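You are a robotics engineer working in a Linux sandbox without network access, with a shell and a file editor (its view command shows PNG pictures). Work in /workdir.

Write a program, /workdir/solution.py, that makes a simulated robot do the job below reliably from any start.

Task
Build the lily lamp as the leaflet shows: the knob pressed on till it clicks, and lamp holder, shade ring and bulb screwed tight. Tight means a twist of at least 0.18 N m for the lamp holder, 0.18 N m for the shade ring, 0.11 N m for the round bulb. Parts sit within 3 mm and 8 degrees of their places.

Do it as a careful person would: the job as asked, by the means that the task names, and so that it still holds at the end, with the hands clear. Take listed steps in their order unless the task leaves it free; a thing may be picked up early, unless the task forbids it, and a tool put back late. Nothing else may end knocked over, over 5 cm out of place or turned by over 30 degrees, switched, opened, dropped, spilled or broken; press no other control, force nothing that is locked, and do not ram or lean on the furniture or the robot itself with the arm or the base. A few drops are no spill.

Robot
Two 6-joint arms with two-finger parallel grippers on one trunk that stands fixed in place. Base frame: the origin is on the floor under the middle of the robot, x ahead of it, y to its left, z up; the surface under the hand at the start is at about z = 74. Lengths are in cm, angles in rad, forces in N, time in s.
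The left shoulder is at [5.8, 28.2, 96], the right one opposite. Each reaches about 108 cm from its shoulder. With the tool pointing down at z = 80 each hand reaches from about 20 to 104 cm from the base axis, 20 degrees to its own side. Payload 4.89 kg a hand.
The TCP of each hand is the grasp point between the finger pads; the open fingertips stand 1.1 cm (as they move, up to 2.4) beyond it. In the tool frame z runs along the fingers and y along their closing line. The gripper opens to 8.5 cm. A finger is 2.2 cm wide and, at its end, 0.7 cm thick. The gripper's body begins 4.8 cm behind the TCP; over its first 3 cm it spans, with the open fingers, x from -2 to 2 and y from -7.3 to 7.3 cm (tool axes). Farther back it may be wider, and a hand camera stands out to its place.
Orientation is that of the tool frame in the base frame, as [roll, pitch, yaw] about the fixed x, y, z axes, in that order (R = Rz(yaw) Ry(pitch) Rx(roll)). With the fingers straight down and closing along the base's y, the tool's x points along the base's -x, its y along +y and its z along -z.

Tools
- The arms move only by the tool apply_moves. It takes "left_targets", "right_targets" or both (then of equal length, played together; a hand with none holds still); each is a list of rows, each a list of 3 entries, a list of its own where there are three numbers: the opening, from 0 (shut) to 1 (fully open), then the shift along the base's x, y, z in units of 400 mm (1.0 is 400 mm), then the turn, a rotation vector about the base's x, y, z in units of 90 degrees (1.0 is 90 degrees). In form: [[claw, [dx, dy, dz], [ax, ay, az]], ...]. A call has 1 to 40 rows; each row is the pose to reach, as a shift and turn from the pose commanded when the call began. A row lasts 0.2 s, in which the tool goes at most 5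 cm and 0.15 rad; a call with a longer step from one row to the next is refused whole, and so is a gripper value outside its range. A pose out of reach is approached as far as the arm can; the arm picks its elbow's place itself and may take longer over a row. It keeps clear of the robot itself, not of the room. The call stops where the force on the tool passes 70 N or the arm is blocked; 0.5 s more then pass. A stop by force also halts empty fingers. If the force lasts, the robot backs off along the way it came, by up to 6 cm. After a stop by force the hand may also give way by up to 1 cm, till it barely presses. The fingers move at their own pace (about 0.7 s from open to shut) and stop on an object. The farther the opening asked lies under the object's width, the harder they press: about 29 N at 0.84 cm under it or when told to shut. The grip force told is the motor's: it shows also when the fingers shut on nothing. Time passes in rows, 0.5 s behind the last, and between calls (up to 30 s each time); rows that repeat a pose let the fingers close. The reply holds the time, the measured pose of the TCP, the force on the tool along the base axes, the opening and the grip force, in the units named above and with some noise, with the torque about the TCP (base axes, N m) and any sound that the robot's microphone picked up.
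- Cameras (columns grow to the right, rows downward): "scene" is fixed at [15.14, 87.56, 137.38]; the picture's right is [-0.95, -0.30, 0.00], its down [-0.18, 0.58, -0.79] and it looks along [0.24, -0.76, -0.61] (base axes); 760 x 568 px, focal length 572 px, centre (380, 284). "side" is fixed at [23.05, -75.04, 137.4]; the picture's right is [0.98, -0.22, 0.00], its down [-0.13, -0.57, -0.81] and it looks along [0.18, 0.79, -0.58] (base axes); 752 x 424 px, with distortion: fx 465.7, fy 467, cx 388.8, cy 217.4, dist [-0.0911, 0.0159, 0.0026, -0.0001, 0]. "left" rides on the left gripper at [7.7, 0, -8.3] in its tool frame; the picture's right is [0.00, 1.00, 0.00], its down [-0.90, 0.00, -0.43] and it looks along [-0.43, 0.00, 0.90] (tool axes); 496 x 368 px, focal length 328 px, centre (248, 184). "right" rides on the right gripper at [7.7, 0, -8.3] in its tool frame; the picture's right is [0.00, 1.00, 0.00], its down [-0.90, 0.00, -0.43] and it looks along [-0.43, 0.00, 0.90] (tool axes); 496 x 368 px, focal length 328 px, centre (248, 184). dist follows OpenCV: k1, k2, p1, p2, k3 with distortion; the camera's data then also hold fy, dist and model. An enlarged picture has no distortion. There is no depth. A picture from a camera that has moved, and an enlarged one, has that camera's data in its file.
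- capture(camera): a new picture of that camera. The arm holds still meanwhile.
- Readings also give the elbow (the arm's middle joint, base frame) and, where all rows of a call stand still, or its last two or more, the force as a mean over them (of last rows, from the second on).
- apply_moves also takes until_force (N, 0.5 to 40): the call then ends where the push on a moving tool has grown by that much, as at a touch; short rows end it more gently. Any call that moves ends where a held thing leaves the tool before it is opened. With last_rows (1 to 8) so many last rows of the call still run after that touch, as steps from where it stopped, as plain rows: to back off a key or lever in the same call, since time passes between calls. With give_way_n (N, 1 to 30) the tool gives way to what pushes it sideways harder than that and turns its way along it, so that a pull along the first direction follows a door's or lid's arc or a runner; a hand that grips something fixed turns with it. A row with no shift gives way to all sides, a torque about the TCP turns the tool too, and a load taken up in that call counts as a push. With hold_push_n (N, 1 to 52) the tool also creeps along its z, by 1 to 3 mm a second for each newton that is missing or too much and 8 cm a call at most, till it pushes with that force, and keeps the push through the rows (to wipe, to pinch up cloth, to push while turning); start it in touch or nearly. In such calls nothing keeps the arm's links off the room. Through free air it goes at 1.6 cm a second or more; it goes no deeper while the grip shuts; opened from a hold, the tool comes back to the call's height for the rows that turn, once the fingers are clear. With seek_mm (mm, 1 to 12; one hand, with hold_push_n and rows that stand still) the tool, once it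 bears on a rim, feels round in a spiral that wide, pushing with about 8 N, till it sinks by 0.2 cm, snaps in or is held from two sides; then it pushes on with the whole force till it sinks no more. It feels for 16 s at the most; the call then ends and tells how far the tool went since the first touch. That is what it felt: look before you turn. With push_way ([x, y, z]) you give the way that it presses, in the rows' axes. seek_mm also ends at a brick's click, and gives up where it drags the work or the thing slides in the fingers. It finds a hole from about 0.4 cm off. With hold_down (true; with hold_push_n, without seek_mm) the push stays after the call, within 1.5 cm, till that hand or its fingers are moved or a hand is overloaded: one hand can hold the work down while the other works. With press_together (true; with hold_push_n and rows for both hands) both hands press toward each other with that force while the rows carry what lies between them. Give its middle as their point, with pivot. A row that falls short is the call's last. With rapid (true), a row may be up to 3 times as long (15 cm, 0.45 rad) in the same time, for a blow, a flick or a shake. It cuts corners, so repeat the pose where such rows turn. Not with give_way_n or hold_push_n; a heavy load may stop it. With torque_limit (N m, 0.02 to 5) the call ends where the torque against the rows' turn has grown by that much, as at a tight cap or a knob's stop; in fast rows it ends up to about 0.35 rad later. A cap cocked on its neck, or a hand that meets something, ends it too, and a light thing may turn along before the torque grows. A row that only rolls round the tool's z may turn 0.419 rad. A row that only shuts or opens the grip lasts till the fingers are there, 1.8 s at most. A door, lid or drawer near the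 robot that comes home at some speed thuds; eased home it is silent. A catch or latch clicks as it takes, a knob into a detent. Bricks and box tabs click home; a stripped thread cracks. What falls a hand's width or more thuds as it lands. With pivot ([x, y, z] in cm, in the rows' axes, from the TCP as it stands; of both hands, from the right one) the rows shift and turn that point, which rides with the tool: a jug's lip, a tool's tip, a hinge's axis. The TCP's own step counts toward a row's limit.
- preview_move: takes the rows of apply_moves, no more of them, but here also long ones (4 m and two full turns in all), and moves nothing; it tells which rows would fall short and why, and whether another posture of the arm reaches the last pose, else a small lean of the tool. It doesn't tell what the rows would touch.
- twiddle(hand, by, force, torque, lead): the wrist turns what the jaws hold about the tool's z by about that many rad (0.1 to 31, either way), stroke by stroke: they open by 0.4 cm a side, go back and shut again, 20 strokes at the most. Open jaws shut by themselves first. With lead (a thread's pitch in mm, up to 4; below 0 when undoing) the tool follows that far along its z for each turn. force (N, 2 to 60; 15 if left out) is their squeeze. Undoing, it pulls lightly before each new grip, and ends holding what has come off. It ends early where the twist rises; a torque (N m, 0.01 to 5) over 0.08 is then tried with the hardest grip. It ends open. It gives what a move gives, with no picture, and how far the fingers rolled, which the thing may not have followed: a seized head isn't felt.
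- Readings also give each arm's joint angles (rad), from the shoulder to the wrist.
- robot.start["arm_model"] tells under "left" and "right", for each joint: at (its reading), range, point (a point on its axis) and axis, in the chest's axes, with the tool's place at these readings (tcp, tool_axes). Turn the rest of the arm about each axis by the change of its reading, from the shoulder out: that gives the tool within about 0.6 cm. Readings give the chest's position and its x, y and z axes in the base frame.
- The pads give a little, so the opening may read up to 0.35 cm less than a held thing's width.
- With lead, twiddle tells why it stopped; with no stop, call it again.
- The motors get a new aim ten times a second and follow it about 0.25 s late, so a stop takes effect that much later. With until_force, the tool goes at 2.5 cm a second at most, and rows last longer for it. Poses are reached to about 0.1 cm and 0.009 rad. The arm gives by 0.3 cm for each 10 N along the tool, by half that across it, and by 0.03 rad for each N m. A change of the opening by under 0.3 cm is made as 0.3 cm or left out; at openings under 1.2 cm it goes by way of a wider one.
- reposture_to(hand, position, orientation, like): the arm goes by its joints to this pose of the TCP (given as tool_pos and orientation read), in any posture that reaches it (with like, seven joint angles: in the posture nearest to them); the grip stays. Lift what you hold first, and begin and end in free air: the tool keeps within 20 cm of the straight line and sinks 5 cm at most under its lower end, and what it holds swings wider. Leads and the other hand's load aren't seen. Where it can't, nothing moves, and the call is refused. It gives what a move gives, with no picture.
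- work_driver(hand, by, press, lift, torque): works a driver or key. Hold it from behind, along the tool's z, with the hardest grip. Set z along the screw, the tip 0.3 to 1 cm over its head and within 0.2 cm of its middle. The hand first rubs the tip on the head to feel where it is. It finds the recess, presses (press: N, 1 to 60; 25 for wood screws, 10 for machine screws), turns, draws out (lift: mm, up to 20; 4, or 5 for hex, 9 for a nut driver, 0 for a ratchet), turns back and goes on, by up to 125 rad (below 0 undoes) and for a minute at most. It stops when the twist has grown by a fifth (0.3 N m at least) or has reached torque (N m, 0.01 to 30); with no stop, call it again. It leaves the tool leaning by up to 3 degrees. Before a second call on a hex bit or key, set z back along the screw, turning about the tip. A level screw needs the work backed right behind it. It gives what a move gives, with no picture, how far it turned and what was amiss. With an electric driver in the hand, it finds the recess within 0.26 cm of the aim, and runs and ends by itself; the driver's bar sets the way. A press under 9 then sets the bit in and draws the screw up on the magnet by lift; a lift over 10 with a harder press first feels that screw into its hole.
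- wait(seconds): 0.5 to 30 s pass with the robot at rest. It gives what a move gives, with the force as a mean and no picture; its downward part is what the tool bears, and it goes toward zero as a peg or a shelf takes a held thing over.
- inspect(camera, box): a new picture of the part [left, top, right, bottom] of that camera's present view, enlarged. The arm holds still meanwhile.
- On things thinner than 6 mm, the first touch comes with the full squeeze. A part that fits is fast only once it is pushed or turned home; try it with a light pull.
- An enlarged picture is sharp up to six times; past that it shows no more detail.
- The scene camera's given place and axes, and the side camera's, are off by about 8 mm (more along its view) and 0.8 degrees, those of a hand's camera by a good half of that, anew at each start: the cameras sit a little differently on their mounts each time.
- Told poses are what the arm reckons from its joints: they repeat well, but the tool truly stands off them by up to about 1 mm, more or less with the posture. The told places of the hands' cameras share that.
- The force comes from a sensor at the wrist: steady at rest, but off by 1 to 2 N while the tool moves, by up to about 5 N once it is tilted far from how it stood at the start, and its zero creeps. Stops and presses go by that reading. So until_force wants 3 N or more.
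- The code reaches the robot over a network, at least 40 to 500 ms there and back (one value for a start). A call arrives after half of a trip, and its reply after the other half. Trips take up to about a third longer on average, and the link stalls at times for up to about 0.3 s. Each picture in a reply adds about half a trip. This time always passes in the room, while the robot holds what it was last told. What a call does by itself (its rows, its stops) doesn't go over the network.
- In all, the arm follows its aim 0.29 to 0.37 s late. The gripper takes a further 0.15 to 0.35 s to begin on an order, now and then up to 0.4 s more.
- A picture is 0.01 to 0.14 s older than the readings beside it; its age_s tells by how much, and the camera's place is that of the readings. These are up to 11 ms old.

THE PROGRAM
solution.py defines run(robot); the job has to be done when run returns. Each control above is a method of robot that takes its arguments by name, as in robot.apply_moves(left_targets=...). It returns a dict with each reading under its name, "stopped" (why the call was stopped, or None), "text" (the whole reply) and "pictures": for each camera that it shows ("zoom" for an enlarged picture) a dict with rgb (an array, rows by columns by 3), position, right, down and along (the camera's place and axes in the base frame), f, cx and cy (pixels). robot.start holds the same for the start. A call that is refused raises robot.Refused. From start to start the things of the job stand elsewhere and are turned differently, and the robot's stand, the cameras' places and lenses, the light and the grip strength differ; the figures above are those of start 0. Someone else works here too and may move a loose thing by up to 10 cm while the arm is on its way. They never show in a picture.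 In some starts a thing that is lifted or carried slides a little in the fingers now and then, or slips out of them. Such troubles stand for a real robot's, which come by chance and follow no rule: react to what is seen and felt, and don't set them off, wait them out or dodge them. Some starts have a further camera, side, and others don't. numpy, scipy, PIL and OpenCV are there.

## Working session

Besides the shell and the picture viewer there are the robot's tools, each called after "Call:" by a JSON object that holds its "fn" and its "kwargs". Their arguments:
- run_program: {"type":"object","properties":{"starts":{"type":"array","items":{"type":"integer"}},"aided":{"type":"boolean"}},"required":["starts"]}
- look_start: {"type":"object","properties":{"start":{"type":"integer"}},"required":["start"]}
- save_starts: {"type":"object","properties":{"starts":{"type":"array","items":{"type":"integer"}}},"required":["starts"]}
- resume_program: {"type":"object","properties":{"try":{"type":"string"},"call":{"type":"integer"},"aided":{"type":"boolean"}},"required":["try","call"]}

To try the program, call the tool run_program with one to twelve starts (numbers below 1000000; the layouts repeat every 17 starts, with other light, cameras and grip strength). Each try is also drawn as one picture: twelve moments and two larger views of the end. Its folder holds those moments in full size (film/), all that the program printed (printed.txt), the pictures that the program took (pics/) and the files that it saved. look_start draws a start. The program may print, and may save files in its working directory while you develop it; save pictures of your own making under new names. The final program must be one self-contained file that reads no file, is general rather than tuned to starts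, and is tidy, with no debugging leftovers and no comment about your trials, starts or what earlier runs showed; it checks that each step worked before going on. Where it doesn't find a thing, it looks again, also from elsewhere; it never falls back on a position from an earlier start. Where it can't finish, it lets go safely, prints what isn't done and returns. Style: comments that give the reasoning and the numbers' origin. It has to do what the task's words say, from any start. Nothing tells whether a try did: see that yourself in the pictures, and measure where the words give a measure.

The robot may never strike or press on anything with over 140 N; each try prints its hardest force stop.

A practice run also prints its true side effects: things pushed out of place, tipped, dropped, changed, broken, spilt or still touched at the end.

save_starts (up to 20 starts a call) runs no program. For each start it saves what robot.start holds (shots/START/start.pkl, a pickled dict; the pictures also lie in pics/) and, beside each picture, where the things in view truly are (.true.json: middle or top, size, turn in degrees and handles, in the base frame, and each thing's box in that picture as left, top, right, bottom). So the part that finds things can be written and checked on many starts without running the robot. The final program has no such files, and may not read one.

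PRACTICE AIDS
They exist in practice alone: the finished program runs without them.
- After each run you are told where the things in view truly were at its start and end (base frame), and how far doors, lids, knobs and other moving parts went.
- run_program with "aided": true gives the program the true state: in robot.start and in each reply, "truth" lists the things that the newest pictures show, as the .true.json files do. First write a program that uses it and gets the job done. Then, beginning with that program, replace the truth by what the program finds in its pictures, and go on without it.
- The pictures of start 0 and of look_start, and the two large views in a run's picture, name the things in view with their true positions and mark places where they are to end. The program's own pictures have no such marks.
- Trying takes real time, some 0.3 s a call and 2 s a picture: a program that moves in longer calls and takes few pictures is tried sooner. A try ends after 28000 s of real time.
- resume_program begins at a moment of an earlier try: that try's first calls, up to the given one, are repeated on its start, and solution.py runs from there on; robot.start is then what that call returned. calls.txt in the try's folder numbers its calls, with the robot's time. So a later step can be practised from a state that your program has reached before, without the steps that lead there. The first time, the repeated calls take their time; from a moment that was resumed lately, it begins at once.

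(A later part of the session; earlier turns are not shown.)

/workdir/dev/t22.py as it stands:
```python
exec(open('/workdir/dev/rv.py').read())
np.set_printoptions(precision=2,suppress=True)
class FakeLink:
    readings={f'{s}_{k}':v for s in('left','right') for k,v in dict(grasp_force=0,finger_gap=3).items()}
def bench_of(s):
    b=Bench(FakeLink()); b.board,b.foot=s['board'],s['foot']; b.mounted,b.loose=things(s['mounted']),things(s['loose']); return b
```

Call:
{"fn": "run_program", "kwargs": {"starts": [76,77,78,79,80,81,82,83], "aided": true}}

```text
start 76: the program ran to its end; ended at 1858 s after 722 calls; force stops 0; side effects: none; picture: runs/035_start76/film.png
truly, at the start (base frame, cm): lamp foot middle [49.0, 0.0, 82.4], turned -90.0 degrees; stem sleeve middle [39.4, 24.7, 76.3], turned 96.0 degrees; stem leaf middle [35.2, 40.5, 76.2], turned 56.0 degrees; stem sleeve middle [38.9, 18.5, 76.3], turned 167.0 degrees; stem leaf middle [32.5, 24.4, 76.2], turned -90.0 degrees; stem sleeve middle [34.5, 12.9, 76.3], turned 95.0 degrees; green star calyx middle [56.5, 13.0, 75.5], turned -90.0 degrees; large petal whorl middle [53.0, 32.2, 76.8], turned -94.0 degrees; medium petal whorl middle [53.0, -18.5, 77.1], turned -90.0 degrees; small petal whorl middle [39.0, -42.5, 77.3], turned 24.0 degrees; lamp holder middle [36.6, -14.4, 77.3], turned -76.0 degrees; shade ring middle [28.8, -28.9, 75.5], turned 88.0 degrees; round bulb middle [36.5, 3.7, 76.5], turned 9.0 degrees; dimmer knob middle [27.1, 21.8, 74.8], turned 66.0 degrees; lily lamp leaflet middle [74.9, 5.5, 87.3], turned -88.0 degrees; red plug middle [67.6, -50.9, 74.7], turned -90.0 degrees
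truly, at the end (base frame, cm): lamp foot middle [48.7, 0.3, 82.4], turned -94.0 degrees; stem sleeve middle [48.7, 0.3, 86.5], turned 73.0 degrees; stem leaf middle [49.9, -3.6, 85.2], turned -73.0 degrees; stem sleeve middle [48.7, 0.3, 78.5], turned 149.0 degrees; stem leaf middle [47.6, 4.2, 81.2], turned 107.0 degrees; stem sleeve middle [48.7, 0.3, 82.5], turned 89.0 degrees; green star calyx middle [48.7, -0.2, 88.5], turned -94.0 degrees; large petal whorl middle [48.7, 0.3, 91.5], turned -154.0 degrees; medium petal whorl middle [48.7, 0.3, 93.1], turned -65.0 degrees; small petal whorl middle [48.7, 0.2, 94.5], turned 85.0 degrees; lamp holder middle [48.7, 0.3, 91.5], turned 86.0 degrees; shade ring middle [48.7, 0.3, 93.9], turned 91.0 degrees; round bulb middle [48.7, 0.3, 95.7], turned -137.0 degrees; dimmer knob middle [45.9, -2.9, 77.9], turned -89.0 degrees; red lead middle [56.7, -54.5, 74.3]; white lead middle [56.7, -69.5, 74.3]
Step 1: the left arm didn't get through: stopped in row 8 (left hand): the held thing left the tool; the commanded pose is now the measured one.
The lamp is built.

start 77: the program ran to its end; ended at 1700 s after 625 calls; force stops 0; side effects: none; picture: runs/035_start77/film.png
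truly, at the start (base frame, cm): lamp foot middle [59.0, 0.0, 82.4], turned -90.0 degrees; stem sleeve middle [35.4, 9.6, 75.1], turned 95.0 degrees; stem leaf middle [42.3, 35.8, 76.2], turned 24.0 degrees; stem sleeve middle [37.1, -5.1, 75.4], turned -164.0 degrees; stem leaf middle [41.0, 22.2, 76.2], turned 164.0 degrees; stem sleeve middle [46.2, -3.2, 76.3], turned -5.0 degrees; green star calyx middle [66.5, 13.0, 75.5], turned -90.0 degrees; large petal whorl middle [61.0, 31.5, 76.8], turned -90.0 degrees; medium petal whorl middle [63.0, -18.5, 77.1], turned -90.0 degrees; small petal whorl middle [45.9, -39.8, 77.3], turned 128.0 degrees; lamp holder middle [45.6, 3.2, 77.3], turned -158.0 degrees; shade ring middle [46.4, 14.5, 75.5], turned -80.0 degrees; round bulb middle [50.7, -21.0, 76.5], turned -13.0 degrees; dimmer knob middle [49.4, 20.8, 75.7], turned 21.0 degrees; lamp work board middle [56.0, 0.0, 75.2], turned -90.0 degrees; lily lamp leaflet middle [87.5, 8.1, 87.3], turned -96.0 degrees
truly, at the end (base frame, cm): lamp foot middle [59.0, 0.0, 82.4], turned -91.0 degrees; stem sleeve middle [59.1, 0.0, 86.5], turned -1.0 degrees; stem leaf middle [57.7, 3.8, 81.2], turned 109.0 degrees; stem sleeve middle [59.0, 0.1, 78.5], turned 179.0 degrees; stem leaf middle [60.4, -3.9, 85.2], turned -71.0 degrees; stem sleeve middle [59.0, 0.0, 82.5], turned -6.0 degrees; green star calyx middle [59.0, -0.5, 88.5], turned -91.0 degrees; large petal whorl middle [59.0, 0.0, 91.5], turned -152.0 degrees; medium petal whorl middle [59.0, 0.0, 93.1], turned -62.0 degrees; small petal whorl middle [59.0, 0.1, 94.5], turned 147.0 degrees; lamp holder middle [59.0, 0.0, 91.5], turned 70.0 degrees; shade ring middle [59.0, 0.0, 93.9], turned 174.0 degrees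; round bulb middle [59.0, 0.0, 95.7], turned 125.0 degrees; dimmer knob middle [56.3, -3.3, 77.9], turned 9.0 degrees
The lamp is built.

start 78: the program ran to its end; ended at 1685 s after 629 calls; force stops 0; side effects: none; picture: runs/035_start78/film.png
truly, at the start (base frame, cm): lamp foot middle [49.0, 8.3, 82.4], turned -90.0 degrees; stem sleeve middle [25.4, 25.2, 75.1], turned 75.0 degrees; stem leaf middle [35.0, 43.6, 76.2], turned 114.0 degrees; stem sleeve middle [37.8, 9.7, 76.3], turned 3.0 degrees; stem leaf middle [30.8, 33.9, 76.2], turned 177.0 degrees; stem sleeve middle [26.3, 7.2, 75.1], turned 92.0 degrees; green star calyx middle [56.5, 21.4, 75.5], turned -90.0 degrees; large petal whorl middle [51.0, 39.9, 76.8], turned -90.0 degrees; medium petal whorl middle [53.0, -10.1, 77.1], turned -90.0 degrees; small petal whorl middle [43.0, -26.2, 77.3], turned -90.0 degrees; lamp holder middle [40.4, -9.5, 77.3], turned 78.0 degrees; shade ring middle [30.6, -18.8, 75.5], turned -153.0 degrees; round bulb middle [32.4, -26.9, 76.5], turned -19.0 degrees; dimmer knob middle [38.2, 18.4, 75.7], turned -175.0 degrees; lily lamp leaflet middle [75.4, 20.3, 87.3], turned -89.0 degrees; red plug middle [67.6, -40.9, 74.7], turned -90.0 degrees
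truly, at the end (base frame, cm): lamp foot middle [49.0, 8.3, 82.4], turned -90.0 degrees; stem sleeve middle [49.0, 8.3, 82.5], turned 147.0 degrees; stem leaf middle [47.6, 12.1, 81.2], turned 111.0 degrees; stem sleeve middle [49.0, 8.3, 78.5], turned 20.0 degrees; stem leaf middle [50.5, 4.6, 85.2], turned -68.0 degrees; stem sleeve middle [26.3, 8.5, 75.1], turned -88.0 degrees; green star calyx middle [56.5, 21.4, 75.5], turned -90.0 degrees; large petal whorl middle [51.0, 39.8, 76.8], turned -90.0 degrees; medium petal whorl middle [53.0, -10.1, 77.1], turned -90.0 degrees; small petal whorl middle [43.0, -26.2, 77.3], turned -90.0 degrees; lamp holder middle [40.4, -9.5, 77.3], turned 78.0 degrees; shade ring middle [30.6, -18.8, 75.5], turned -153.0 degrees; round bulb middle [32.6, -26.4, 76.5], turned 25.0 degrees; dimmer knob middle [46.4, 4.9, 77.9], turned 171.0 degrees; white lead middle [56.7, -59.5, 74.3]; red lead middle [56.7, -44.5, 74.3]
Step 4: the fingers didn't get the sleeve.
Step 4: the fingers didn't get the sleeve.
Step 6: the sleeve can't be taken as it lies.
Step 6: the fingers didn't get the sleeve.
Step 6: the sleeve can't be taken as it lies.
Step 6: the fingers didn't get the sleeve.
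Step 6: the fingers didn't get the sleeve.
Not done: sleeve, calyx, lamp holder, large whorl, medium whorl, small whorl, shade ring, bulb.

start 79: the program ran to its end; ended at 1802 s after 624 calls; force stops 0; side effects: none; picture: runs/035_start79/film.png
truly, at the start (base frame, cm): lamp foot middle [44.2, -0.1, 82.4], turned -3.0 degrees; stem sleeve middle [38.0, 9.6, 76.3], turned 134.0 degrees; stem leaf middle [31.6, 40.1, 76.2], turned 85.0 degrees; stem sleeve middle [40.5, -15.0, 76.3], turned -6.0 degrees; stem leaf middle [32.5, 24.4, 76.2], turned -90.0 degrees; stem sleeve middle [33.1, 5.1, 76.3], turned 162.0 degrees; green star calyx middle [56.5, 13.0, 75.5], turned -90.0 degrees; large petal whorl middle [51.0, 31.5, 76.8], turned -90.0 degrees; medium petal whorl middle [53.0, -18.5, 77.1], turned -90.0 degrees; small petal whorl middle [38.7, -36.4, 77.3], turned -13.0 degrees; lamp holder middle [28.8, -4.3, 77.3], turned 133.0 degrees; shade ring middle [29.0, -12.4, 75.5], turned 51.0 degrees; round bulb middle [51.1, -34.1, 76.5], turned -167.0 degrees; dimmer knob middle [27.4, 8.9, 75.2], turned 162.0 degrees; red plug middle [67.6, -50.9, 74.7], turned -90.0 degrees; lily lamp leaflet middle [78.7, -0.6, 87.3], turned -84.0 degrees
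truly, at the end (base frame, cm): lamp foot middle [44.2, -0.1, 82.4], turned -4.0 degrees; stem sleeve middle [44.2, -0.1, 86.5], turned 126.0 degrees; stem leaf middle [48.1, 0.9, 85.2], turned 16.0 degrees; stem sleeve middle [44.2, -0.1, 78.5], turned 6.0 degrees; stem leaf middle [40.3, -1.3, 81.2], turned -164.0 degrees; stem sleeve middle [44.2, -0.2, 82.5], turned 156.0 degrees; green star calyx middle [44.3, -0.6, 88.5], turned -77.0 degrees; large petal whorl middle [44.1, -0.2, 91.5], turned -125.0 degrees; medium petal whorl middle [44.2, -0.1, 93.1], turned -96.0 degrees; small petal whorl middle [44.2, -0.1, 94.5], turned 55.0 degrees; lamp holder middle [44.2, -0.1, 91.5], turned -59.0 degrees; shade ring middle [44.2, -0.1, 93.9], turned 68.0 degrees; round bulb middle [44.2, -0.1, 95.7], turned 117.0 degrees; dimmer knob middle [47.4, -3.0, 77.9], turned -170.0 degrees; red lead middle [56.7, -54.5, 74.3]; white lead middle [56.7, -69.5, 74.3]
The lamp is built.

start 80: the program ran to its end; ended at 1516 s after 625 calls; force stops 0; side effects: none; picture: runs/035_start80/film.png
truly, at the start (base frame, cm): lamp foot middle [53.6, 11.0, 82.4], turned -90.0 degrees; stem sleeve middle [31.0, 8.2, 75.1], turned -93.0 degrees; stem leaf middle [39.0, 54.4, 75.1], turned -167.0 degrees; stem sleeve middle [52.1, 24.5, 76.3], turned 66.0 degrees; stem leaf middle [33.6, 19.7, 76.2], turned -81.0 degrees; stem sleeve middle [41.3, 14.8, 76.3], turned -71.0 degrees; green star calyx middle [61.0, 24.0, 75.5], turned -90.0 degrees; large petal whorl middle [55.4, 42.5, 76.8], turned -90.0 degrees; medium petal whorl middle [57.7, -7.5, 77.1], turned -90.0 degrees; small petal whorl middle [44.4, -32.8, 77.2], turned 22.0 degrees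; lamp holder middle [41.5, 22.3, 77.3], turned -103.0 degrees; shade ring middle [41.2, 4.7, 75.5], turned -33.0 degrees; round bulb middle [39.1, -19.5, 76.5], turned 36.0 degrees; dimmer knob middle [42.9, 29.2, 75.7], turned 27.0 degrees; lily lamp leaflet middle [82.2, 12.6, 87.3], turned -98.0 degrees; lamp work board middle [50.6, 11.0, 75.2], turned -90.0 degrees
truly, at the end (base frame, cm): lamp foot middle [53.7, 11.0, 82.4], turned -90.0 degrees; stem sleeve middle [53.6, 11.0, 86.5], turned 89.0 degrees; stem leaf middle [55.1, 7.2, 85.2], turned -70.0 degrees; stem sleeve middle [53.6, 11.0, 78.5], turned 47.0 degrees; stem leaf middle [52.3, 14.8, 81.2], turned 110.0 degrees; stem sleeve middle [53.7, 10.9, 82.5], turned -75.0 degrees; green star calyx middle [53.7, 10.5, 88.5], turned -90.0 degrees; large petal whorl middle [53.7, 11.0, 91.5], turned -150.0 degrees; medium petal whorl middle [53.7, 11.0, 93.1], turned -61.0 degrees; small petal whorl middle [53.7, 11.0, 94.5], turned 89.0 degrees; lamp holder middle [53.7, 11.0, 91.5], turned 18.0 degrees; shade ring middle [53.7, 11.0, 93.9], turned -42.0 degrees; round bulb middle [53.7, 11.0, 95.7], turned -135.0 degrees; dimmer knob middle [51.1, 7.6, 77.9], turned -3.0 degrees; white lead middle [61.7, -59.5, 74.3]; red lead middle [61.7, -44.5, 74.3]
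The lamp is built.

start 81: the program ran to its end; ended at 1567 s after 620 calls; force stops 0; side effects: none; picture: runs/035_start81/film.png
truly, at the start (base frame, cm): lamp foot middle [44.0, 5.0, 82.4], turned -90.0 degrees; stem sleeve middle [25.4, 9.9, 76.3], turned 24.0 degrees; stem leaf middle [29.0, 43.9, 76.2], turned 126.0 degrees; stem sleeve middle [42.4, 22.4, 76.3], turned -153.0 degrees; stem leaf middle [25.3, 25.2, 75.8], turned -3.0 degrees; stem sleeve middle [30.2, 34.6, 76.3], turned -101.0 degrees; green star calyx middle [51.5, 18.0, 75.5], turned -90.0 degrees; large petal whorl middle [46.0, 36.5, 76.8], turned -90.0 degrees; medium petal whorl middle [48.0, -13.5, 77.1], turned -90.0 degrees; small petal whorl middle [44.5, -32.7, 77.3], turned -2.0 degrees; lamp holder middle [31.3, -10.2, 77.3], turned 93.0 degrees; shade ring middle [24.2, -26.7, 75.5], turned 27.0 degrees; round bulb middle [26.9, -3.8, 76.5], turned -17.0 degrees; dimmer knob middle [37.6, -6.0, 75.7], turned 176.0 degrees; lily lamp leaflet middle [69.8, 3.2, 87.3], turned -89.0 degrees; lamp work board middle [41.0, 5.0, 75.2], turned -90.0 degrees
truly, at the end (base frame, cm): lamp foot middle [44.1, 5.0, 82.4], turned -91.0 degrees; stem sleeve middle [44.1, 5.0, 78.5], turned 22.0 degrees; stem leaf middle [45.4, 1.2, 85.2], turned -70.0 degrees; stem sleeve middle [44.0, 5.0, 82.5], turned -158.0 degrees; stem leaf middle [42.7, 8.9, 81.2], turned 110.0 degrees; stem sleeve middle [44.1, 5.1, 86.5], turned -166.0 degrees; green star calyx middle [44.0, 4.6, 88.5], turned -90.0 degrees; large petal whorl middle [44.1, 5.1, 91.5], turned -151.0 degrees; medium petal whorl middle [44.1, 5.0, 93.1], turned -62.0 degrees; small petal whorl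 middle [44.1, 5.0, 94.5], turned 29.0 degrees; lamp holder middle [44.1, 5.0, 91.5], turned -180.0 degrees; shade ring middle [44.1, 5.0, 93.9], turned 37.0 degrees; round bulb middle [44.1, 5.0, 95.7], turned 52.0 degrees; dimmer knob middle [41.4, 1.7, 77.9], turned 132.0 degrees; white lead middle [51.7, -64.5, 74.3]; red lead middle [51.7, -49.5, 74.3]
The lamp is built.

start 82: the program ran to its end; ended at 2166 s after 858 calls; force stops 0; side effects: none; picture: runs/035_start82/film.png
truly, at the start (base frame, cm): lamp foot middle [49.0, 10.0, 82.4], turned -90.0 degrees; stem sleeve middle [26.0, 7.0, 75.1], turned 96.0 degrees; stem leaf middle [32.5, 46.4, 76.2], turned -90.0 degrees; stem sleeve middle [28.7, -4.2, 76.3], turned 7.0 degrees; stem leaf middle [31.8, 33.0, 76.2], turned 135.0 degrees; stem sleeve middle [38.5, 46.6, 76.3], turned -106.0 degrees; green star calyx middle [56.5, 23.0, 75.5], turned -90.0 degrees; large petal whorl middle [51.0, 41.5, 76.8], turned -90.0 degrees; medium petal whorl middle [53.0, -8.5, 77.1], turned -90.0 degrees; small petal whorl middle [35.7, -26.0, 77.3], turned -171.0 degrees; lamp holder middle [28.8, 18.2, 77.3], turned 104.0 degrees; shade ring middle [27.5, -12.6, 75.2], turned 159.0 degrees; round bulb middle [51.8, -27.1, 76.5], turned -147.0 degrees; dimmer knob middle [37.4, 5.9, 75.7], turned 89.0 degrees; lily lamp leaflet middle [75.5, 3.9, 87.3], turned -93.0 degrees; red lead middle [56.7, -44.5, 74.3]
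truly, at the end (base frame, cm): lamp foot middle [49.0, 10.0, 82.4], turned -91.0 degrees; stem sleeve middle [49.0, 10.0, 86.5], turned 163.0 degrees; stem leaf middle [50.4, 6.2, 85.2], turned -71.0 degrees; stem sleeve middle [49.0, 10.1, 78.5], turned 6.0 degrees; stem leaf middle [47.8, 13.8, 81.2], turned 109.0 degrees; stem sleeve middle [49.1, 10.0, 82.5], turned -137.0 degrees; green star calyx middle [49.0, 9.5, 88.5], turned -92.0 degrees; large petal whorl middle [49.1, 10.0, 91.6], turned -151.0 degrees; medium petal whorl middle [49.0, 10.0, 93.1], turned -61.0 degrees; small petal whorl middle [49.0, 10.0, 94.5], turned -150.0 degrees; lamp holder middle [49.0, 10.0, 91.5], turned -140.0 degrees; shade ring middle [49.0, 10.0, 93.9], turned -64.0 degrees; round bulb middle [49.0, 10.0, 95.7], turned 117.0 degrees; dimmer knob middle [46.4, 6.7, 77.9], turned 87.0 degrees; white lead middle [56.7, -59.5, 74.3]; red lead middle [56.7, -44.5, 74.3]
Step 6: the fingers didn't get the sleeve.
Step 6: the fingers didn't get the sleeve.
Step 6: the fingers didn't get the sleeve.
Step 6: the right arm didn't get through: stopped in row 10 (right hand): the held thing left the tool; the commanded pose is now the measured one.
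The lamp is built.

start 83: the program ran to its end; ended at 1833 s after 682 calls; force stops 0; side effects: none; picture: runs/035_start83/film.png
truly, at the start (base frame, cm): lamp foot middle [44.0, 10.0, 82.4], turned -90.0 degrees; stem sleeve middle [33.6, 19.8, 76.3], turned -162.0 degrees; stem leaf middle [27.2, 49.8, 76.2], turned 45.0 degrees; stem sleeve middle [24.0, 7.3, 76.3], turned 154.0 degrees; stem leaf middle [28.2, 33.2, 76.2], turned 127.0 degrees; stem sleeve middle [30.7, 8.3, 76.3], turned 11.0 degrees; green star calyx middle [51.5, 23.0, 75.5], turned -90.0 degrees; large petal whorl middle [46.0, 41.5, 76.8], turned -90.0 degrees; medium petal whorl middle [48.0, -8.5, 77.1], turned -90.0 degrees; small petal whorl middle [44.1, -26.9, 77.3], turned -172.0 degrees; lamp holder middle [25.9, 13.2, 77.3], turned 171.0 degrees; shade ring middle [22.6, -17.6, 75.2], turned 76.0 degrees; round bulb middle [28.9, -23.9, 76.5], turned -120.0 degrees; dimmer knob middle [35.7, -5.1, 75.7], turned -14.0 degrees; red plug middle [62.6, -40.9, 74.7], turned -90.0 degrees; lily lamp leaflet middle [72.2, 8.0, 87.3], turned -99.0 degrees
truly, at the end (base frame, cm): lamp foot middle [44.0, 10.0, 82.4], turned -91.0 degrees; stem sleeve middle [44.1, 10.0, 78.5], turned -179.0 degrees; stem leaf middle [45.3, 6.1, 85.2], turned -71.0 degrees; stem sleeve middle [44.0, 10.0, 86.5], turned 134.0 degrees; stem leaf middle [42.8, 13.8, 81.2], turned 109.0 degrees; stem sleeve middle [44.0, 10.0, 82.5], turned 21.0 degrees; green star calyx middle [44.0, 9.5, 88.5], turned -92.0 degrees; large petal whorl middle [44.0, 10.0, 91.5], turned -151.0 degrees; medium petal whorl middle [44.0, 10.0, 93.1], turned -62.0 degrees; small petal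 whorl middle [44.0, 10.0, 94.5], turned -151.0 degrees; lamp holder middle [44.0, 10.0, 91.5], turned 19.0 degrees; shade ring middle [44.0, 10.0, 93.9], turned 113.0 degrees; round bulb middle [44.0, 10.0, 95.7], turned 101.0 degrees; dimmer knob middle [41.3, 6.7, 77.9], turned -14.0 degrees; white lead middle [51.7, -59.5, 74.3]; red lead middle [51.7, -44.5, 74.3]
Step 9: the large whorl doesn't sit right.
The lamp is built.
```

```bash
cd /workdir; python dev/summ.py 035; grep -n "sleeve\|PRINT\|move_aside\|took gap\|==" runs/035_start78/log.txt | cut -c1-190 | head -120
```

```text
# 035_start76 layout 8  722 1857.6 EN seeks 0 aside 2 press 1 ramps ['0.37/26', '0.25/16', '0.17/5']
     123  322.1   stopped stopped in row 8 (left hand): the held thing left the tool; the commanded pose is now the measured one
     123  322.1   FOLLOW the left arm didn't get through: stopped in row 8 (left hand): the held thing left the tool; the commanded pose is now the measured one [30.47 22.73 
     123  322.1 PRINT Step 1: the left arm didn't get through: stopped in row 8 (left hand): the held thing left the tool; the commanded pose is now the measured one.
    foot -94.0 calyx 0 whorls 0 -1 -1 z [77.9, 91.5, 93.9, 95.7]
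# 035_start77 layout 9  625 1699.5 EN seeks 1 aside 1 press 0 ramps ['0.34/19', '0.26/11', '0.20/5']
    foot -91.0 calyx 0 whorls -1 -1 -2 z [77.9, 91.5, 93.9, 95.7]
# 035_start78 layout 10  629 1684.7 EN seeks 0 aside 6 press 1 ramps []
     197  526.4 PRINT Step 4: the fingers didn't get the sleeve.
     266  728.1 PRINT Step 4: the fingers didn't get the sleeve.
     393 1069.9 PRINT Step 6: the sleeve can't be taken as it lies.
     452 1220.6 PRINT Step 6: the fingers didn't get the sleeve.
     504 1352.3 PRINT Step 6: the sleeve can't be taken as it lies.
     561 1502.7   stopped stopped in row 2 (right hand): the held thing left the tool; the commanded pose is now the measured one
     563 1507.0 PRINT Step 6: the fingers didn't get the sleeve.
     624 1668.2 PRINT Step 6: the fingers didn't get the sleeve.
     629 1684.7 PRINT Not done: sleeve, calyx, lamp holder, large whorl, medium whorl, small whorl, shade ring, bulb.
    foot -90.0 calyx 0 whorls 0 -30 0 z [77.9, 77.3, 75.5, 76.5]
# 035_start79 layout 11  624 1801.8 EN seeks 2 aside 1 press 1 ramps ['0.29/22', '0.29/7', '0.16/9']
    foot -4.0 calyx -1 whorls -1 -2 -1 z [77.9, 91.5, 93.9, 95.7]
# 035_start80 layout 12  625 1515.6 EN seeks 0 aside 2 press 1 ramps ['0.33/25', '0.27/8', '0.19/8']
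    foot -90.0 calyx 0 whorls 0 -1 -1 z [77.9, 91.5, 93.9, 95.7]
# 035_start81 layout 13  620 1566.6 EN seeks 1 aside 2 press 1 ramps ['0.34/17', '0.28/9', '0.14/7']
    foot -91.0 calyx 1 whorls 0 -1 0 z [77.9, 91.5, 93.9, 95.7]
# 035_start82 layout 14  858 2166.3 EN seeks 2 aside 5 press 1 ramps ['0.35/21', '0.24/8', '0.18/7']
     253  652.9 PRINT Step 6: the fingers didn't get the sleeve.
     313  807.1 PRINT Step 6: the fingers didn't get the sleeve.
     372  958.5 PRINT Step 6: the fingers didn't get the sleeve.
     430 1112.4   stopped stopped in row 10 (right hand): the held thing left the tool; the commanded pose is now the measured one
     430 1112.4   FOLLOW the right arm didn't get through: stopped in row 10 (right hand): the held thing left the tool; the commanded pose is now the measured one [26.26  3.
     430 1112.4 PRINT Step 6: the right arm didn't get through: stopped in row 10 (right hand): the held thing left the tool; the commanded pose is now the measured one.
    foot -91.0 calyx -1 whorls 0 0 1 z [77.9, 91.5, 93.9, 95.7]
# 035_start83 layout 15  682 1832.7 EN seeks 0 aside 2 press 0 ramps ['0.38/19', '0.27/9', '0.17/6']
     402 1070.7 PRINT Step 9: the large whorl doesn't sit right.
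    foot -91.0 calyx -1 whorls 0 -1 0 z [77.9, 91.5, 93.9, 95.7]
4:  32   83.2 == take_stock
12:  67  184.5 examine sleeve [25.55 24.98 75.39] -> [25.37 25.15 75.09] tilt 90 err [-0.03 -0.05 -0.01] tilt 90/90
15:  79  212.7 examine sleeve [37.76  9.66 76.27] -> [37.79  9.74 76.29] tilt 0 err [-0.01  0.04 -0.01] tilt 0/0
16:  83  221.1 examine sleeve [26.39  7.11 75.39] -> [26.3   7.17 75.09] tilt 90 err [-0.   -0.03 -0.01] tilt 90/90
23: 104  271.8 == mount 0 knob
28: 123  323.4   took gap 2.20
36: 135  349.6 == press
44: 143  374.0 == mount 1 sleeve
45: 143  374.0   take sleeve left [37.79  9.74 76.29] lean 30 30 cost 1.69
48: 149  393.5   took gap 2.16
61: 166  435.1 == mount 2 leaf
65: 172  452.8   took gap 2.41
78: 189  494.3 == mount 3 sleeve
79: 189  494.3   move_aside [35.22 21.51 75.99] tilt 90.00
80: 189  494.3   take sleeve right [26.3   7.17 75.09] lean 15 10 cost 0.85
83: 197  526.4 PRINT Step 4: the fingers didn't get the sleeve.
84: 197  526.4 == take_stock
91: 228  612.4 examine sleeve [25.48 25.03 75.39] -> [25.38 25.14 75.09] tilt 90 err [-0.02 -0.06 -0.01] tilt 90/90
93: 236  633.1 examine sleeve [26.43  7.11 75.39] -> [26.29  7.14 75.09] tilt 90 err [-0.01 -0.06 -0.01] tilt 90/90
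100: 257  683.4 == mount 3 sleeve
101: 257  683.4   move_aside [35.01 19.33 75.99] tilt 90.00
102: 257  683.4   take sleeve right [26.29  7.14 75.09] lean 15 7 cost 0.80
105: 266  728.1 PRINT Step 4: the fingers didn't get the sleeve.
106: 266  728.1 == take_stock
113: 297  816.4 examine sleeve [25.48 25.09 75.39] -> [25.37 25.14 75.09] tilt 90 err [-0.03 -0.06 -0.01] tilt 90/90
115: 305  837.7 examine sleeve [26.32  7.88 75.39] -> [26.3   7.87 75.09] tilt 90 err [-0.   -0.03 -0.01] tilt 90/90
122: 326  888.0 == mount 3 sleeve
123: 326  888.0   move_aside [34.98 21.41 75.99] tilt 90.00
124: 326  888.0   take sleeve left [25.37 25.14 75.09] lean 25 22 cost 1.21
127: 333  912.7   took gap 2.20
132: 347  949.9 examine sleeve [35.96 22.39 75.99] -> [35.19 23.14 75.99] tilt 90 err [-0.01  0.04 -0.01] tilt 90/90
133: 347  949.9   take sleeve left [35.19 23.14 75.99] lean 50 40 cost 2.42
136: 353  968.7   took gap 2.16
149: 370 1009.0 == mount 4 leaf
153: 376 1027.9   took gap 2.41
166: 393 1069.9 == mount 5 sleeve
167: 393 1069.9 PRINT Step 6: the sleeve can't be taken as it lies.
168: 393 1069.9 == take_stock
175: 423 1145.7 examine sleeve [26.34  7.79 75.39] -> [26.27  7.89 75.09] tilt 90 err [-0.03 -0.01 -0.01] tilt 90/90
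182: 444 1196.8 == mount 5 sleeve
183: 444 1196.8   move_aside [35.22 21.55 75.99] tilt 90.00
184: 444 1196.8   take sleeve right [26.27  7.89 75.09] lean 0 3 cost 0.50
187: 452 1220.6 PRINT Step 6: the fingers didn't get the sleeve.
188: 452 1220.6 == take_stock
195: 483 1301.2 examine sleeve [26.27  8.48 75.39] -> [26.3   8.64 75.09] tilt 90 err [ 0.    0.04 -0.01] tilt 90/90
202: 504 1352.3 == mount 5 sleeve
203: 504 1352.3 PRINT Step 6: the sleeve can't be taken as it lies.
204: 504 1352.3 == take_stock
211: 535 1434.0 examine sleeve [26.31  8.49 75.39] -> [26.3   8.62 75.09] tilt 90 err [-0.    0.02 -0.01] tilt 90/90
218: 556 1484.3 == mount 5 sleeve
219: 556 1484.3   move_aside [35.22 21.54 75.99] tilt 90.00
220: 556 1484.3   take sleeve right [26.3   8.62 75.09] lean 15 4 cost 0.74
224: 563 1507.0 PRINT Step 6: the fingers didn't get the sleeve.
225: 563 1507.0 == take_stock
232: 594 1587.3 examine sleeve [26.4   7.94 75.39] -> [26.35  7.96 75.09] tilt 90 err [ 0.05 -0.04 -0.01] tilt 90/90
239: 615 1638.2 == mount 5 sleeve
240: 615 1638.2   move_aside [35.03 19.31 75.99] tilt 90.00
241: 615 1638.2   take sleeve right [26.35  7.96 75.09] lean 0 0 cost 0.46
244: 624 1668.2 PRINT Step 6: the fingers didn't get the sleeve.
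245: 624 1668.2 == step_back
246: 629 1684.7 PRINT Not done: sleeve, calyx, lamp holder, large whorl, medium whorl, small whorl, shade ring, bulb.
```

```bash
cd /workdir; sed -n 76,85p runs/035_start78/log.txt | cut -c1-220; sed -n 190,200p runs/035_start78/calls.txt | cut -c1-400; echo; grep -n "sleeve\|PRINT\|move_aside\|took gap\|==" runs/035_start82/log.txt | cut -c1-190 | sed -n 1,70p; ls runs/035_start78/pics | sed -n 1,5p; cat dev/t30.py
```

```text
 189  494.3   threaded err [-0.05  0.04  0.03] tilt 1/0 yawerr 0.1
 189  494.3   confirm seen err [-0.05  0.04  0.03] tilt 1/0 yawerr 0.1 SEAT err [-0.08 -0.03  0.  ] tilt 0/0 yawerr 0.2
 189  494.3 == mount 3 sleeve
 189  494.3   move_aside [35.22 21.51 75.99] tilt 90.00
 189  494.3   take sleeve right [26.3   7.17 75.09] lean 15 10 cost 0.85
 193  513.1     fit take worth 0.77 shift [-0.01 -0.07 -0.  ] turn [ 0.   -0.01  0.04]
 193  513.1     colour 0.87
 197  526.4 PRINT Step 4: the fingers didn't get the sleeve.
 197  526.4 == take_stock
 216  575.7     fit_lamp n 649 worth 0.70
190 501.1 s apply_moves
191 506.7 s apply_moves
192 513.1 s apply_moves
193 513.2 s inspect
194 520.5 s apply_moves
195 522.1 s apply_moves
196 523.6 s apply_moves
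197 526.4 s apply_moves
198 532.7 s apply_moves
199 538.1 s apply_moves
200 538.2 s capture

4:  32   82.1 == take_stock
9:  55  149.4 examine sleeve [38.63 46.66 76.28] -> [38.57 46.67 76.29] tilt 0 err [ 0.07  0.07 -0.01] tilt 0/0
15:  79  208.1 examine sleeve [26.07  6.91 75.39] -> [26.07  6.98 75.09] tilt 90 err [ 0.07 -0.02 -0.01] tilt 90/90
17:  88  232.3 examine sleeve [28.55 -4.71 75.38] -> [28.7  -4.23 76.29] tilt 0 err [-0.   -0.03 -0.01] tilt 0/0
23: 104  267.9 == mount 0 knob
28: 123  318.0   took gap 2.16
36: 135  343.4 == press
44: 143  367.6 == mount 1 sleeve
47: 148  385.3   take sleeve right [28.7  -4.23 76.29] lean 30 30 cost 1.69
50: 154  402.2   took gap 2.16
63: 171  442.9 == mount 2 leaf
69: 182  475.8   took gap 2.40
82: 199  516.3 == mount 3 sleeve
83: 199  516.3   take sleeve left [38.57 46.67 76.29] lean 30 30 cost 1.76
86: 205  535.8   took gap 2.12
99: 222  574.7 == mount 4 leaf
103: 228  593.0   took gap 2.36
116: 245  630.4 == mount 5 sleeve
117: 245  630.4   move_aside [35.21  1.19 75.99] tilt 90.00
118: 245  630.4   take sleeve left [26.07  6.98 75.09] lean 0 3 cost 0.38
121: 253  652.9 PRINT Step 6: the fingers didn't get the sleeve.
122: 253  652.9 == take_stock
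130: 287  734.6 examine sleeve [26.03  6.88 75.39] -> [26.1   6.91 75.09] tilt 90 err [ 0.1  -0.09 -0.01] tilt 90/90
136: 304  779.3 == mount 5 sleeve
137: 304  779.3   move_aside [35.15 -1.03 75.99] tilt 90.00
138: 304  779.3   take sleeve left [26.1   6.91 75.09] lean 0 3 cost 0.37
141: 313  807.1 PRINT Step 6: the fingers didn't get the sleeve.
142: 313  807.1 == take_stock
150: 347  889.8 examine sleeve [26.06  6.89 75.39] -> [26.07  6.85 75.09] tilt 90 err [ 0.07 -0.05 -0.01] tilt 90/90
156: 364  932.8 == mount 5 sleeve
157: 364  932.8   move_aside [35.16 -1.   75.99] tilt 90.00
158: 364  932.8   take sleeve right [26.07  6.85 75.09] lean 0 10 cost 0.63
161: 372  958.5 PRINT Step 6: the fingers didn't get the sleeve.
162: 372  958.5 == take_stock
170: 407 1049.1 examine sleeve [26.01  6.93 75.39] -> [26.07  6.92 75.09] tilt 90 err [ 0.07 -0.08 -0.01] tilt 90/90
176: 424 1092.7 == mount 5 sleeve
177: 424 1092.7   move_aside [35.19  1.17 75.99] tilt 90.00
178: 424 1092.7   take sleeve right [26.07  6.92 75.09] lean 15 1 cost 0.66
183: 430 1112.4 PRINT Step 6: the right arm didn't get through: stopped in row 10 (right hand): the held thing left the tool; the commanded pose is now the measured one.
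184: 432 1114.9 == take_stock
192: 467 1203.7 examine sleeve [31.12  6.35 76.3 ] -> [31.14  6.3  75.99] tilt 90 err [ 0.14 -0.1  -0.01] tilt 90/90
198: 484 1246.7 == mount 5 sleeve
199: 484 1246.7   take sleeve left [31.14  6.3  75.99] lean 30 60 cost 2.72
202: 491 1269.1   took gap 2.20
218: 512 1329.4 == mount 6 calyx
222: 518 1348.2   took gap 2.56
238: 539 1399.2 == mount 7 lamp holder
244: 550 1431.5   took gap 2.76
253: 563 1468.3 == screw
263: 624 1583.0 == mount 8 large whorl
269: 635 1616.8   took gap 4.08
282: 652 1655.6 == mount 9 medium whorl
288: 663 1687.6   took gap 4.08
301: 680 1724.7 == mount 10 small whorl
305: 686 1743.0   took gap 4.08
318: 703 1781.6 == mount 11 shade ring
324: 715 1820.5   took gap 4.04
333: 729 1863.5 == screw
341: 765 1934.9 == mount 12 bulb
342: 765 1934.9   move_aside [ 33.49 -14.89  74.9 ] tilt 0.00
346: 772 1960.1   took gap 4.04
359: 798 2027.7   took gap 3.96
368: 811 2067.5 == screw
377: 853 2151.5 == step_back
381: 858 2166.3 PRINT The lamp is built.
000_left.json
000_left.png
000_right.json
000_right.png
000_scene.json
exec(open('/workdir/dev/t22.py').read())
def builder_of(run,n):
    d=pickle.load(open(f'/workdir/runs/{run}/dbg.pkl','rb')); s=d['states'][n]
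    j=Builder.__new__(Builder); j.bench=bench_of(s); j.tried=[]; j.taken=None
    for h in j.bench.hands: vars(h.camera).update(s['cams'][h.side])
    return j,d
if __name__=='__main__':
    j,d=builder_of('021_start32',451); b=j.bench
    Bench.travel=lambda s,h,T:print(h.side,T[:3,3],'lean',lean_of(T)/DEG,h.solve(T)[0],'\n',h.solve(T)[1])
    Hand.look=lambda *a:None
    b.lamp_views(b.hands[1]); print(b.foot[:3,3])
    j,d=builder_of('021_start30',407); b=j.bench
    ring=[t for t in b.loose if t.kind is RING][0]
    p=j.detour(ring); 
    for T in way_in(p.pick,False): b.travel(p.arm,T)
```

```bash
cd /workdir; sed -n 1,45p runs/035_start76/log.txt | cut -c1-230; echo; grep -n -A32 "mount 8 large" runs/035_start83/log.txt | cut -c1-200 | head -80
```

```text
   6   10.4 board [46.27  0.06] -0.05 foot [49.77  0.06]
  19   47.5 calib left [ 0.15  0.1  -0.18] [ 0.13 -0.3  -0.05] err [0.01 0.02 0.  ] tilt 0/0 yawerr 0.2
  32   84.9 calib right [ 0.21  0.43 -0.99] [ 0.12 -0.07 -0.14] err [-0.01  0.02  0.  ] tilt 0/0 yawerr 0.1
  32   84.9 == take_stock
  50  129.4     fit_lamp n 430 worth 0.67
  50  129.4   sight right moved [0.02 0.02] 0.00 err [0.01 0.03 0.  ] tilt 0/0 yawerr 0.1
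  50  129.4     fit find_threaded worth 0.12 shift [ 0.12 -0.6   0.61] turn [ 1.29  1.51 -1.7 ]
  50  129.4   threaded None
  55  150.6 examine leaf [35.15 40.39 76.12] -> [35.15 40.45 76.15] tilt 0 err [-0.04 -0.04  0.  ] tilt 0/0 yawerr -0.0
  59  159.3 examine large whorl [53.03 32.15 76.69] -> [53.01 32.21 76.7 ] tilt 0 err [0.01 0.01 0.  ] tilt 0/0 yawerr -0.0
  63  167.7 examine sleeve [39.4  24.62 76.27] -> [39.42 24.69 76.29] tilt 0 err [ 0.02 -0.01 -0.01] tilt 0/0
  67  178.3 examine leaf [32.5  24.45 76.12] -> [32.48 24.49 76.15] tilt 0 err [-0.02  0.07  0.  ] tilt 0/0 yawerr 0.2
  71  191.0 examine knob [27.15 21.77 74.78] -> [27.06 21.83 74.8 ] tilt 0 err [-0.04  0.03 -0.  ] tilt 0/0
  75  201.6 examine sleeve [38.83 18.55 76.27] -> [38.89 18.51 76.29] tilt 0 err [-0.01  0.01 -0.01] tilt 0/0
  79  209.7 examine calyx [56.87 13.96 75.43] -> [56.78 13.9  75.48] tilt 0 err [-0.01 -0.03 -0.  ] tilt 0/0 yawerr 0.1
  83  219.3 examine sleeve [34.44 12.92 76.27] -> [34.48 12.91 76.29] tilt 0 err [-0.02  0.01 -0.01] tilt 0/0
  87  227.6 examine bulb [36.61  3.85 76.83] -> [36.51  3.67 76.53] tilt 71 err [ 0.01 -0.03  0.03] tilt 71/71
  92  242.7 examine lamp holder [ 36.65 -14.42  77.34] -> [ 36.59 -14.39  77.36] tilt 0 err [-0.01  0.01  0.06] tilt 0/0
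  96  250.2 examine medium whorl [ 53.05 -18.49  77.04] -> [ 53.02 -18.49  77.03] tilt 0 err [0.02 0.01 0.  ] tilt 0/0 yawerr 0.1
 100  260.3 examine shade ring [ 28.6  -29.03  74.61] -> [ 28.78 -28.87  75.49] tilt 0 err [-0.02  0.03 -0.01] tilt 0/0
 104  270.1 examine small whorl [ 38.96 -42.5   77.16] -> [ 39.   -42.49  77.18] tilt 0 err [0.   0.01 0.  ] tilt 0/0 yawerr -0.4
 104  270.1 stock 13 + 0
 104  270.1 == mount 0 knob
 117  303.5 calib left [ 0.18  0.12 -0.16] [ 0.15 -0.39  0.08] err [ 0.01 -0.01  0.  ] tilt 0/0 yawerr -0.1
 117  303.5   take knob left [27.06 21.83 74.8 ] lean 20 20 cost 1.02
 120  310.4     fit take worth 0.74 shift [ 0.1  -0.01  0.  ] turn [ 0.   -0.    0.35]
 120  310.4     colour 0.97
 123  322.1   stopped stopped in row 8 (left hand): the held thing left the tool; the commanded pose is now the measured one
 123  322.1   FOLLOW the left arm didn't get through: stopped in row 8 (left hand): the held thing left the tool; the commanded pose is now the measured one [30.47 22.73 87.41] [29.47 22.48 84.55] : [[1.0, 0.0, 0.0], [0.0, 1.0, 0.
 123  322.1 PRINT Step 1: the left arm didn't get through: stopped in row 8 (left hand): the held thing left the tool; the commanded pose is now the measured one.
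 125  324.9 == take_stock
 142  362.3     fit_lamp n 433 worth 0.69
 142  362.3   sight right moved [-0.01  0.06] 0.00 err [-0.    0.05  0.  ] tilt 0/0 yawerr -0.1
 142  362.3     fit find_threaded worth 0.11 shift [ 0.04 -0.42  1.19] turn [ 0.42  1.42 -2.41]
 142  362.3   threaded None
 147  382.5 examine leaf [35.16 40.45 76.12] -> [35.16 40.46 76.15] tilt 0 err [-0.03 -0.02  0.  ] tilt 0/0 yawerr -0.2
 151  390.9 examine large whorl [53.   32.16 76.67] -> [53.01 32.2  76.7 ] tilt 0 err [ 0.01  0.   -0.  ] tilt 0/0 yawerr -0.1
 155  398.6 examine sleeve [39.39 24.87 76.28] -> [39.42 24.72 76.29] tilt 0 err [ 0.02  0.02 -0.01] tilt 0/0
 159  408.6 examine leaf [32.56 24.4  76.12] -> [32.49 24.47 76.15] tilt 0 err [-0.01  0.05  0.  ] tilt 0/0 yawerr 0.1
 163  420.4 examine knob [26.42 21.27 75.1 ] -> [26.36 21.4  75.11] tilt 90 err [-0.04 -0.    0.01] tilt 90/90
 167  431.1 examine sleeve [38.9  18.52 76.27] -> [38.88 18.49 76.29] tilt 0 err [-0.02 -0.01 -0.01] tilt 0/0
 171  438.9 examine calyx [56.84 13.9  75.43] -> [56.83 13.9  75.48] tilt 0 err [ 0.03 -0.02  0.  ] tilt 0/0 yawerr -0.0
 175  447.7 examine sleeve [34.51 12.9  76.27] -> [34.48 12.89 76.29] tilt 0 err [-0.02 -0.01 -0.01] tilt 0/0
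 179  456.0 examine bulb [36.53  3.65 76.53] -> [36.53  3.67 76.53] tilt 71 err [ 0.03 -0.03  0.03] tilt 71/71
 184  470.9 examine lamp holder [ 36.64 -14.41  77.35] -> [ 36.61 -14.38  77.36] tilt 0 err [0.01 0.02 0.06] tilt 0/0

174: 374  991.6 == mount 8 large whorl
175- 379 1008.4     fit_lamp n 1135 worth 0.66
176- 379 1008.4   sight left moved [-0.05  0.01] 0.00 err [0.02 0.02 0.  ] tilt 0/0 yawerr 1.0
177- 379 1008.4   take large whorl left [46.03 41.47 76.7 ] lean 0 0 cost 0.58
178- 382 1015.0     fit take worth 0.78 shift [0.01 0.03 0.  ] turn [-0.01 -0.03 -0.  ]
179- 382 1015.0     colour 0.83
180- 385 1028.0   took gap 4.06
181- 390 1043.2     fit_load worth 0.47
182- 390 1043.2   load moved [ 0.03 -0.    0.02] [-0.36  0.18  0.33] old err [ 0.03 -0.04  0.12] tilt 0/0 yawerr 0.9 new err [ 0.01 -0.03  0.1 ] tilt 0/0 yawerr 0.6
183- 391 1043.2     fit_lamp n 111 worth 0.69
184- 391 1043.2   aim moved [ 0.01 -0.  ] 0.00 err [0.03 0.02 0.  ] tilt 0/0 yawerr 1.0
185- 393 1049.8     feel False [-2.48  3.5   0.4 ] bottom [-0.02 -0.07 19.62] F [ 0.3 -0.3 -0.3] 
186- 394 1053.3     feel False [-1.2  3.5  0.1] bottom [-0.02 -0.09 18.44] F [-0.1 -0.4 -0.3] 
187- 395 1056.0     feel False [-3.14 10.    0.4 ] bottom [-0.03 -0.08 15.31] F [0.  0.1 0.2] 
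188- 396 1058.5     feel True [-1.21  4.    0.1 ] bottom [ 0.   -0.08 14.8 ] F [ 0.4 -0.3  0.5] 
189- 402 1070.7     fit find_threaded worth 0.67 shift [ 0.02 -0.11  0.02] turn [-0.02 -0.36 -4.09]
190- 402 1070.7     colour 0.83
191- 402 1070.7   threaded err [-0.06  0.01  0.02] tilt 0/0 yawerr -0.0
192- 402 1070.7 PRINT Step 9: the large whorl doesn't sit right.
193- 402 1070.7 == take_stock
194- 420 1116.7     fit_lamp n 930 worth 0.65
195- 420 1116.7   sight left moved [-0.04  0.02] 0.00 err [-0.01  0.03  0.  ] tilt 0/0 yawerr 1.0
196- 420 1116.7     fit find_threaded worth 0.67 shift [ 0.06 -0.09 -0.03] turn [-0.01 -0.28 -4.01]
197- 420 1116.7     colour 0.83
198- 420 1116.7   threaded err [-0.05  0.05 -0.03] tilt 0/0 yawerr 0.0
199- 425 1134.8 examine medium whorl [47.99 -8.39 77.06] -> [48.02 -8.43 77.03] tilt 0 err [0.02 0.07 0.  ] tilt 0/0 yawerr 0.2
200- 429 1145.9 examine shade ring [ 22.47 -17.53  75.19] -> [ 22.53 -17.57  75.22] tilt 17 err [0.03 0.03 0.02] tilt 17/18
201- 433 1159.0 examine bulb [ 29.42 -24.23  76.83] -> [ 29.42 -24.19  76.53] tilt 71 err [0.02 0.01 0.03] tilt 71/71
202- 437 1170.2 examine small whorl [ 44.08 -26.78  77.19] -> [ 44.14 -26.86  77.18] tilt 0 err [0.04 0.04 0.  ] tilt 0/0 yawerr 0.3
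203- 437 1170.2 stock 5 + 8
204: 437 1170.2 == mount 8 large whorl
205- 437 1170.2   take large whorl left [43.95  9.95 91.47] lean 0 0 cost 0.84
206- 441 1181.8     fit take worth 0.67 shift [0.04 0.01 0.  ] turn [-0.04 -0.02 -0.03]
207- 441 1181.8     colour 0.81
208- 444 1194.5   took gap 4.06
209- 449 1207.6     fit_load worth 0.49
210- 449 1207.6   load moved [ 0.03 -0.    0.02] [-0.13  0.31  0.  ] old err [ 0.01 -0.07  0.05] tilt 0/0 yawerr -0.1 new err [-0.02 -0.07  0.03] tilt 0/0 yawerr -0.1
211- 450 1207.6     fit_lamp n 109 worth 0.71
212- 450 1207.6   aim moved [-0.01 -0.03] 0.00 err [-0.02  0.01  0.  ] tilt 0/0 yawerr 1.0
213- 452 1214.2     feel False [-2.51  3.5   0.4 ] bottom [ 0.06 -0.04 19.58] F [-0.2 -0.7 -0.3] 
214- 453 1217.6     feel False [-1.16  3.5   0.1 ] bottom [ 0.04 -0.03 18.43] F [ 0.  -0.7 -0.3] 
215- 454 1220.3     feel False [-3.13 10.    0.4 ] bottom [ 0.05 -0.05 15.31] F [-0.2 -0.5  0.2] 
216- 455 1222.9     feel True [-1.21  4.    0.1 ] bottom [ 0.05 -0.02 14.8 ] F [ 0.5 -0.6  1. ] 
217- 461 1235.0     fit find_threaded worth 0.62 shift [ 0.05 -0.02 -0.02] turn [-0.07 -0.11 -0.  ]
218- 461 1235.0     colour 0.83
219- 461 1235.0   threaded err [-0.07 -0.01 -0.02] tilt 0/0 yawerr 0.0
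220- 461 1235.0   confirm seen err [-0.07 -0.01 -0.02] tilt 0/0 yawerr 0.0 SEAT err [-0.12  0.01  0.  ] tilt 0/0 yawerr 0.0
221- 461 1235.0 == mount 9 medium whorl
222- 466 1249.8     fit_lamp n 904 worth 0.59
223- 466 1249.8   sight right moved [0.04 0.06] 0.00 err [0.02 0.07 0.  ] tilt 0/0 yawerr 1.0
224- 466 1249.8   take medium whorl right [48.02 -8.43 77.03] lean 0 0 cost 0.37
225- 469 1255.6     fit take worth 0.66 shift [-0.   -0.02  0.  ] turn [ 0.04 -0.06 -0.02]
226- 469 1255.6     colour 0.93
227- 472 1267.6   took gap 4.06
228- 477 1281.9     fit_load worth 0.54
229- 477 1281.9   load moved [-0.01 -0.01 -0.01] [-0.05  0.52 -0.04] old err [ 0.01  0.01 -0.04] tilt 0/0 yawerr 0.5 new err [ 0.03  0.03 -0.03] tilt 0/0 yawerr 0.6
230- 478 1281.9     fit_lamp n 52 worth 0.73
231- 478 1281.9   aim moved [-0.01 -0.1 ] 0.00 err [ 0.01 -0.03  0.  ] tilt 0/0 yawerr 1.0
232- 480 1289.1     feel False [-2.55  3.5   0.4 ] bottom [ 0.06 -0.02 19.57] F [-0.2  0.6  0.2] 
233- 481 1292.5     feel False [-1.15  3.5   0.1 ] bottom [ 0.04  0.   18.5 ] F [-0.9  0.5  0.1] 
234- 482 1294.8     feel False [-2.  10.   0.4] bottom [ 0.05  0.   16.47] F [-0.9  0.3  0.2] 
235- 483 1297.3     feel True [-1.17  4.    0.1 ] bottom [ 0.08  0.01 15.97] F [-0.8  0.3  1. ] 
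236- 489 1307.8     fit find_threaded worth 0.69 shift [-0.02  0.02  0.05] turn [ 0.13 -0.12  0.04]
```

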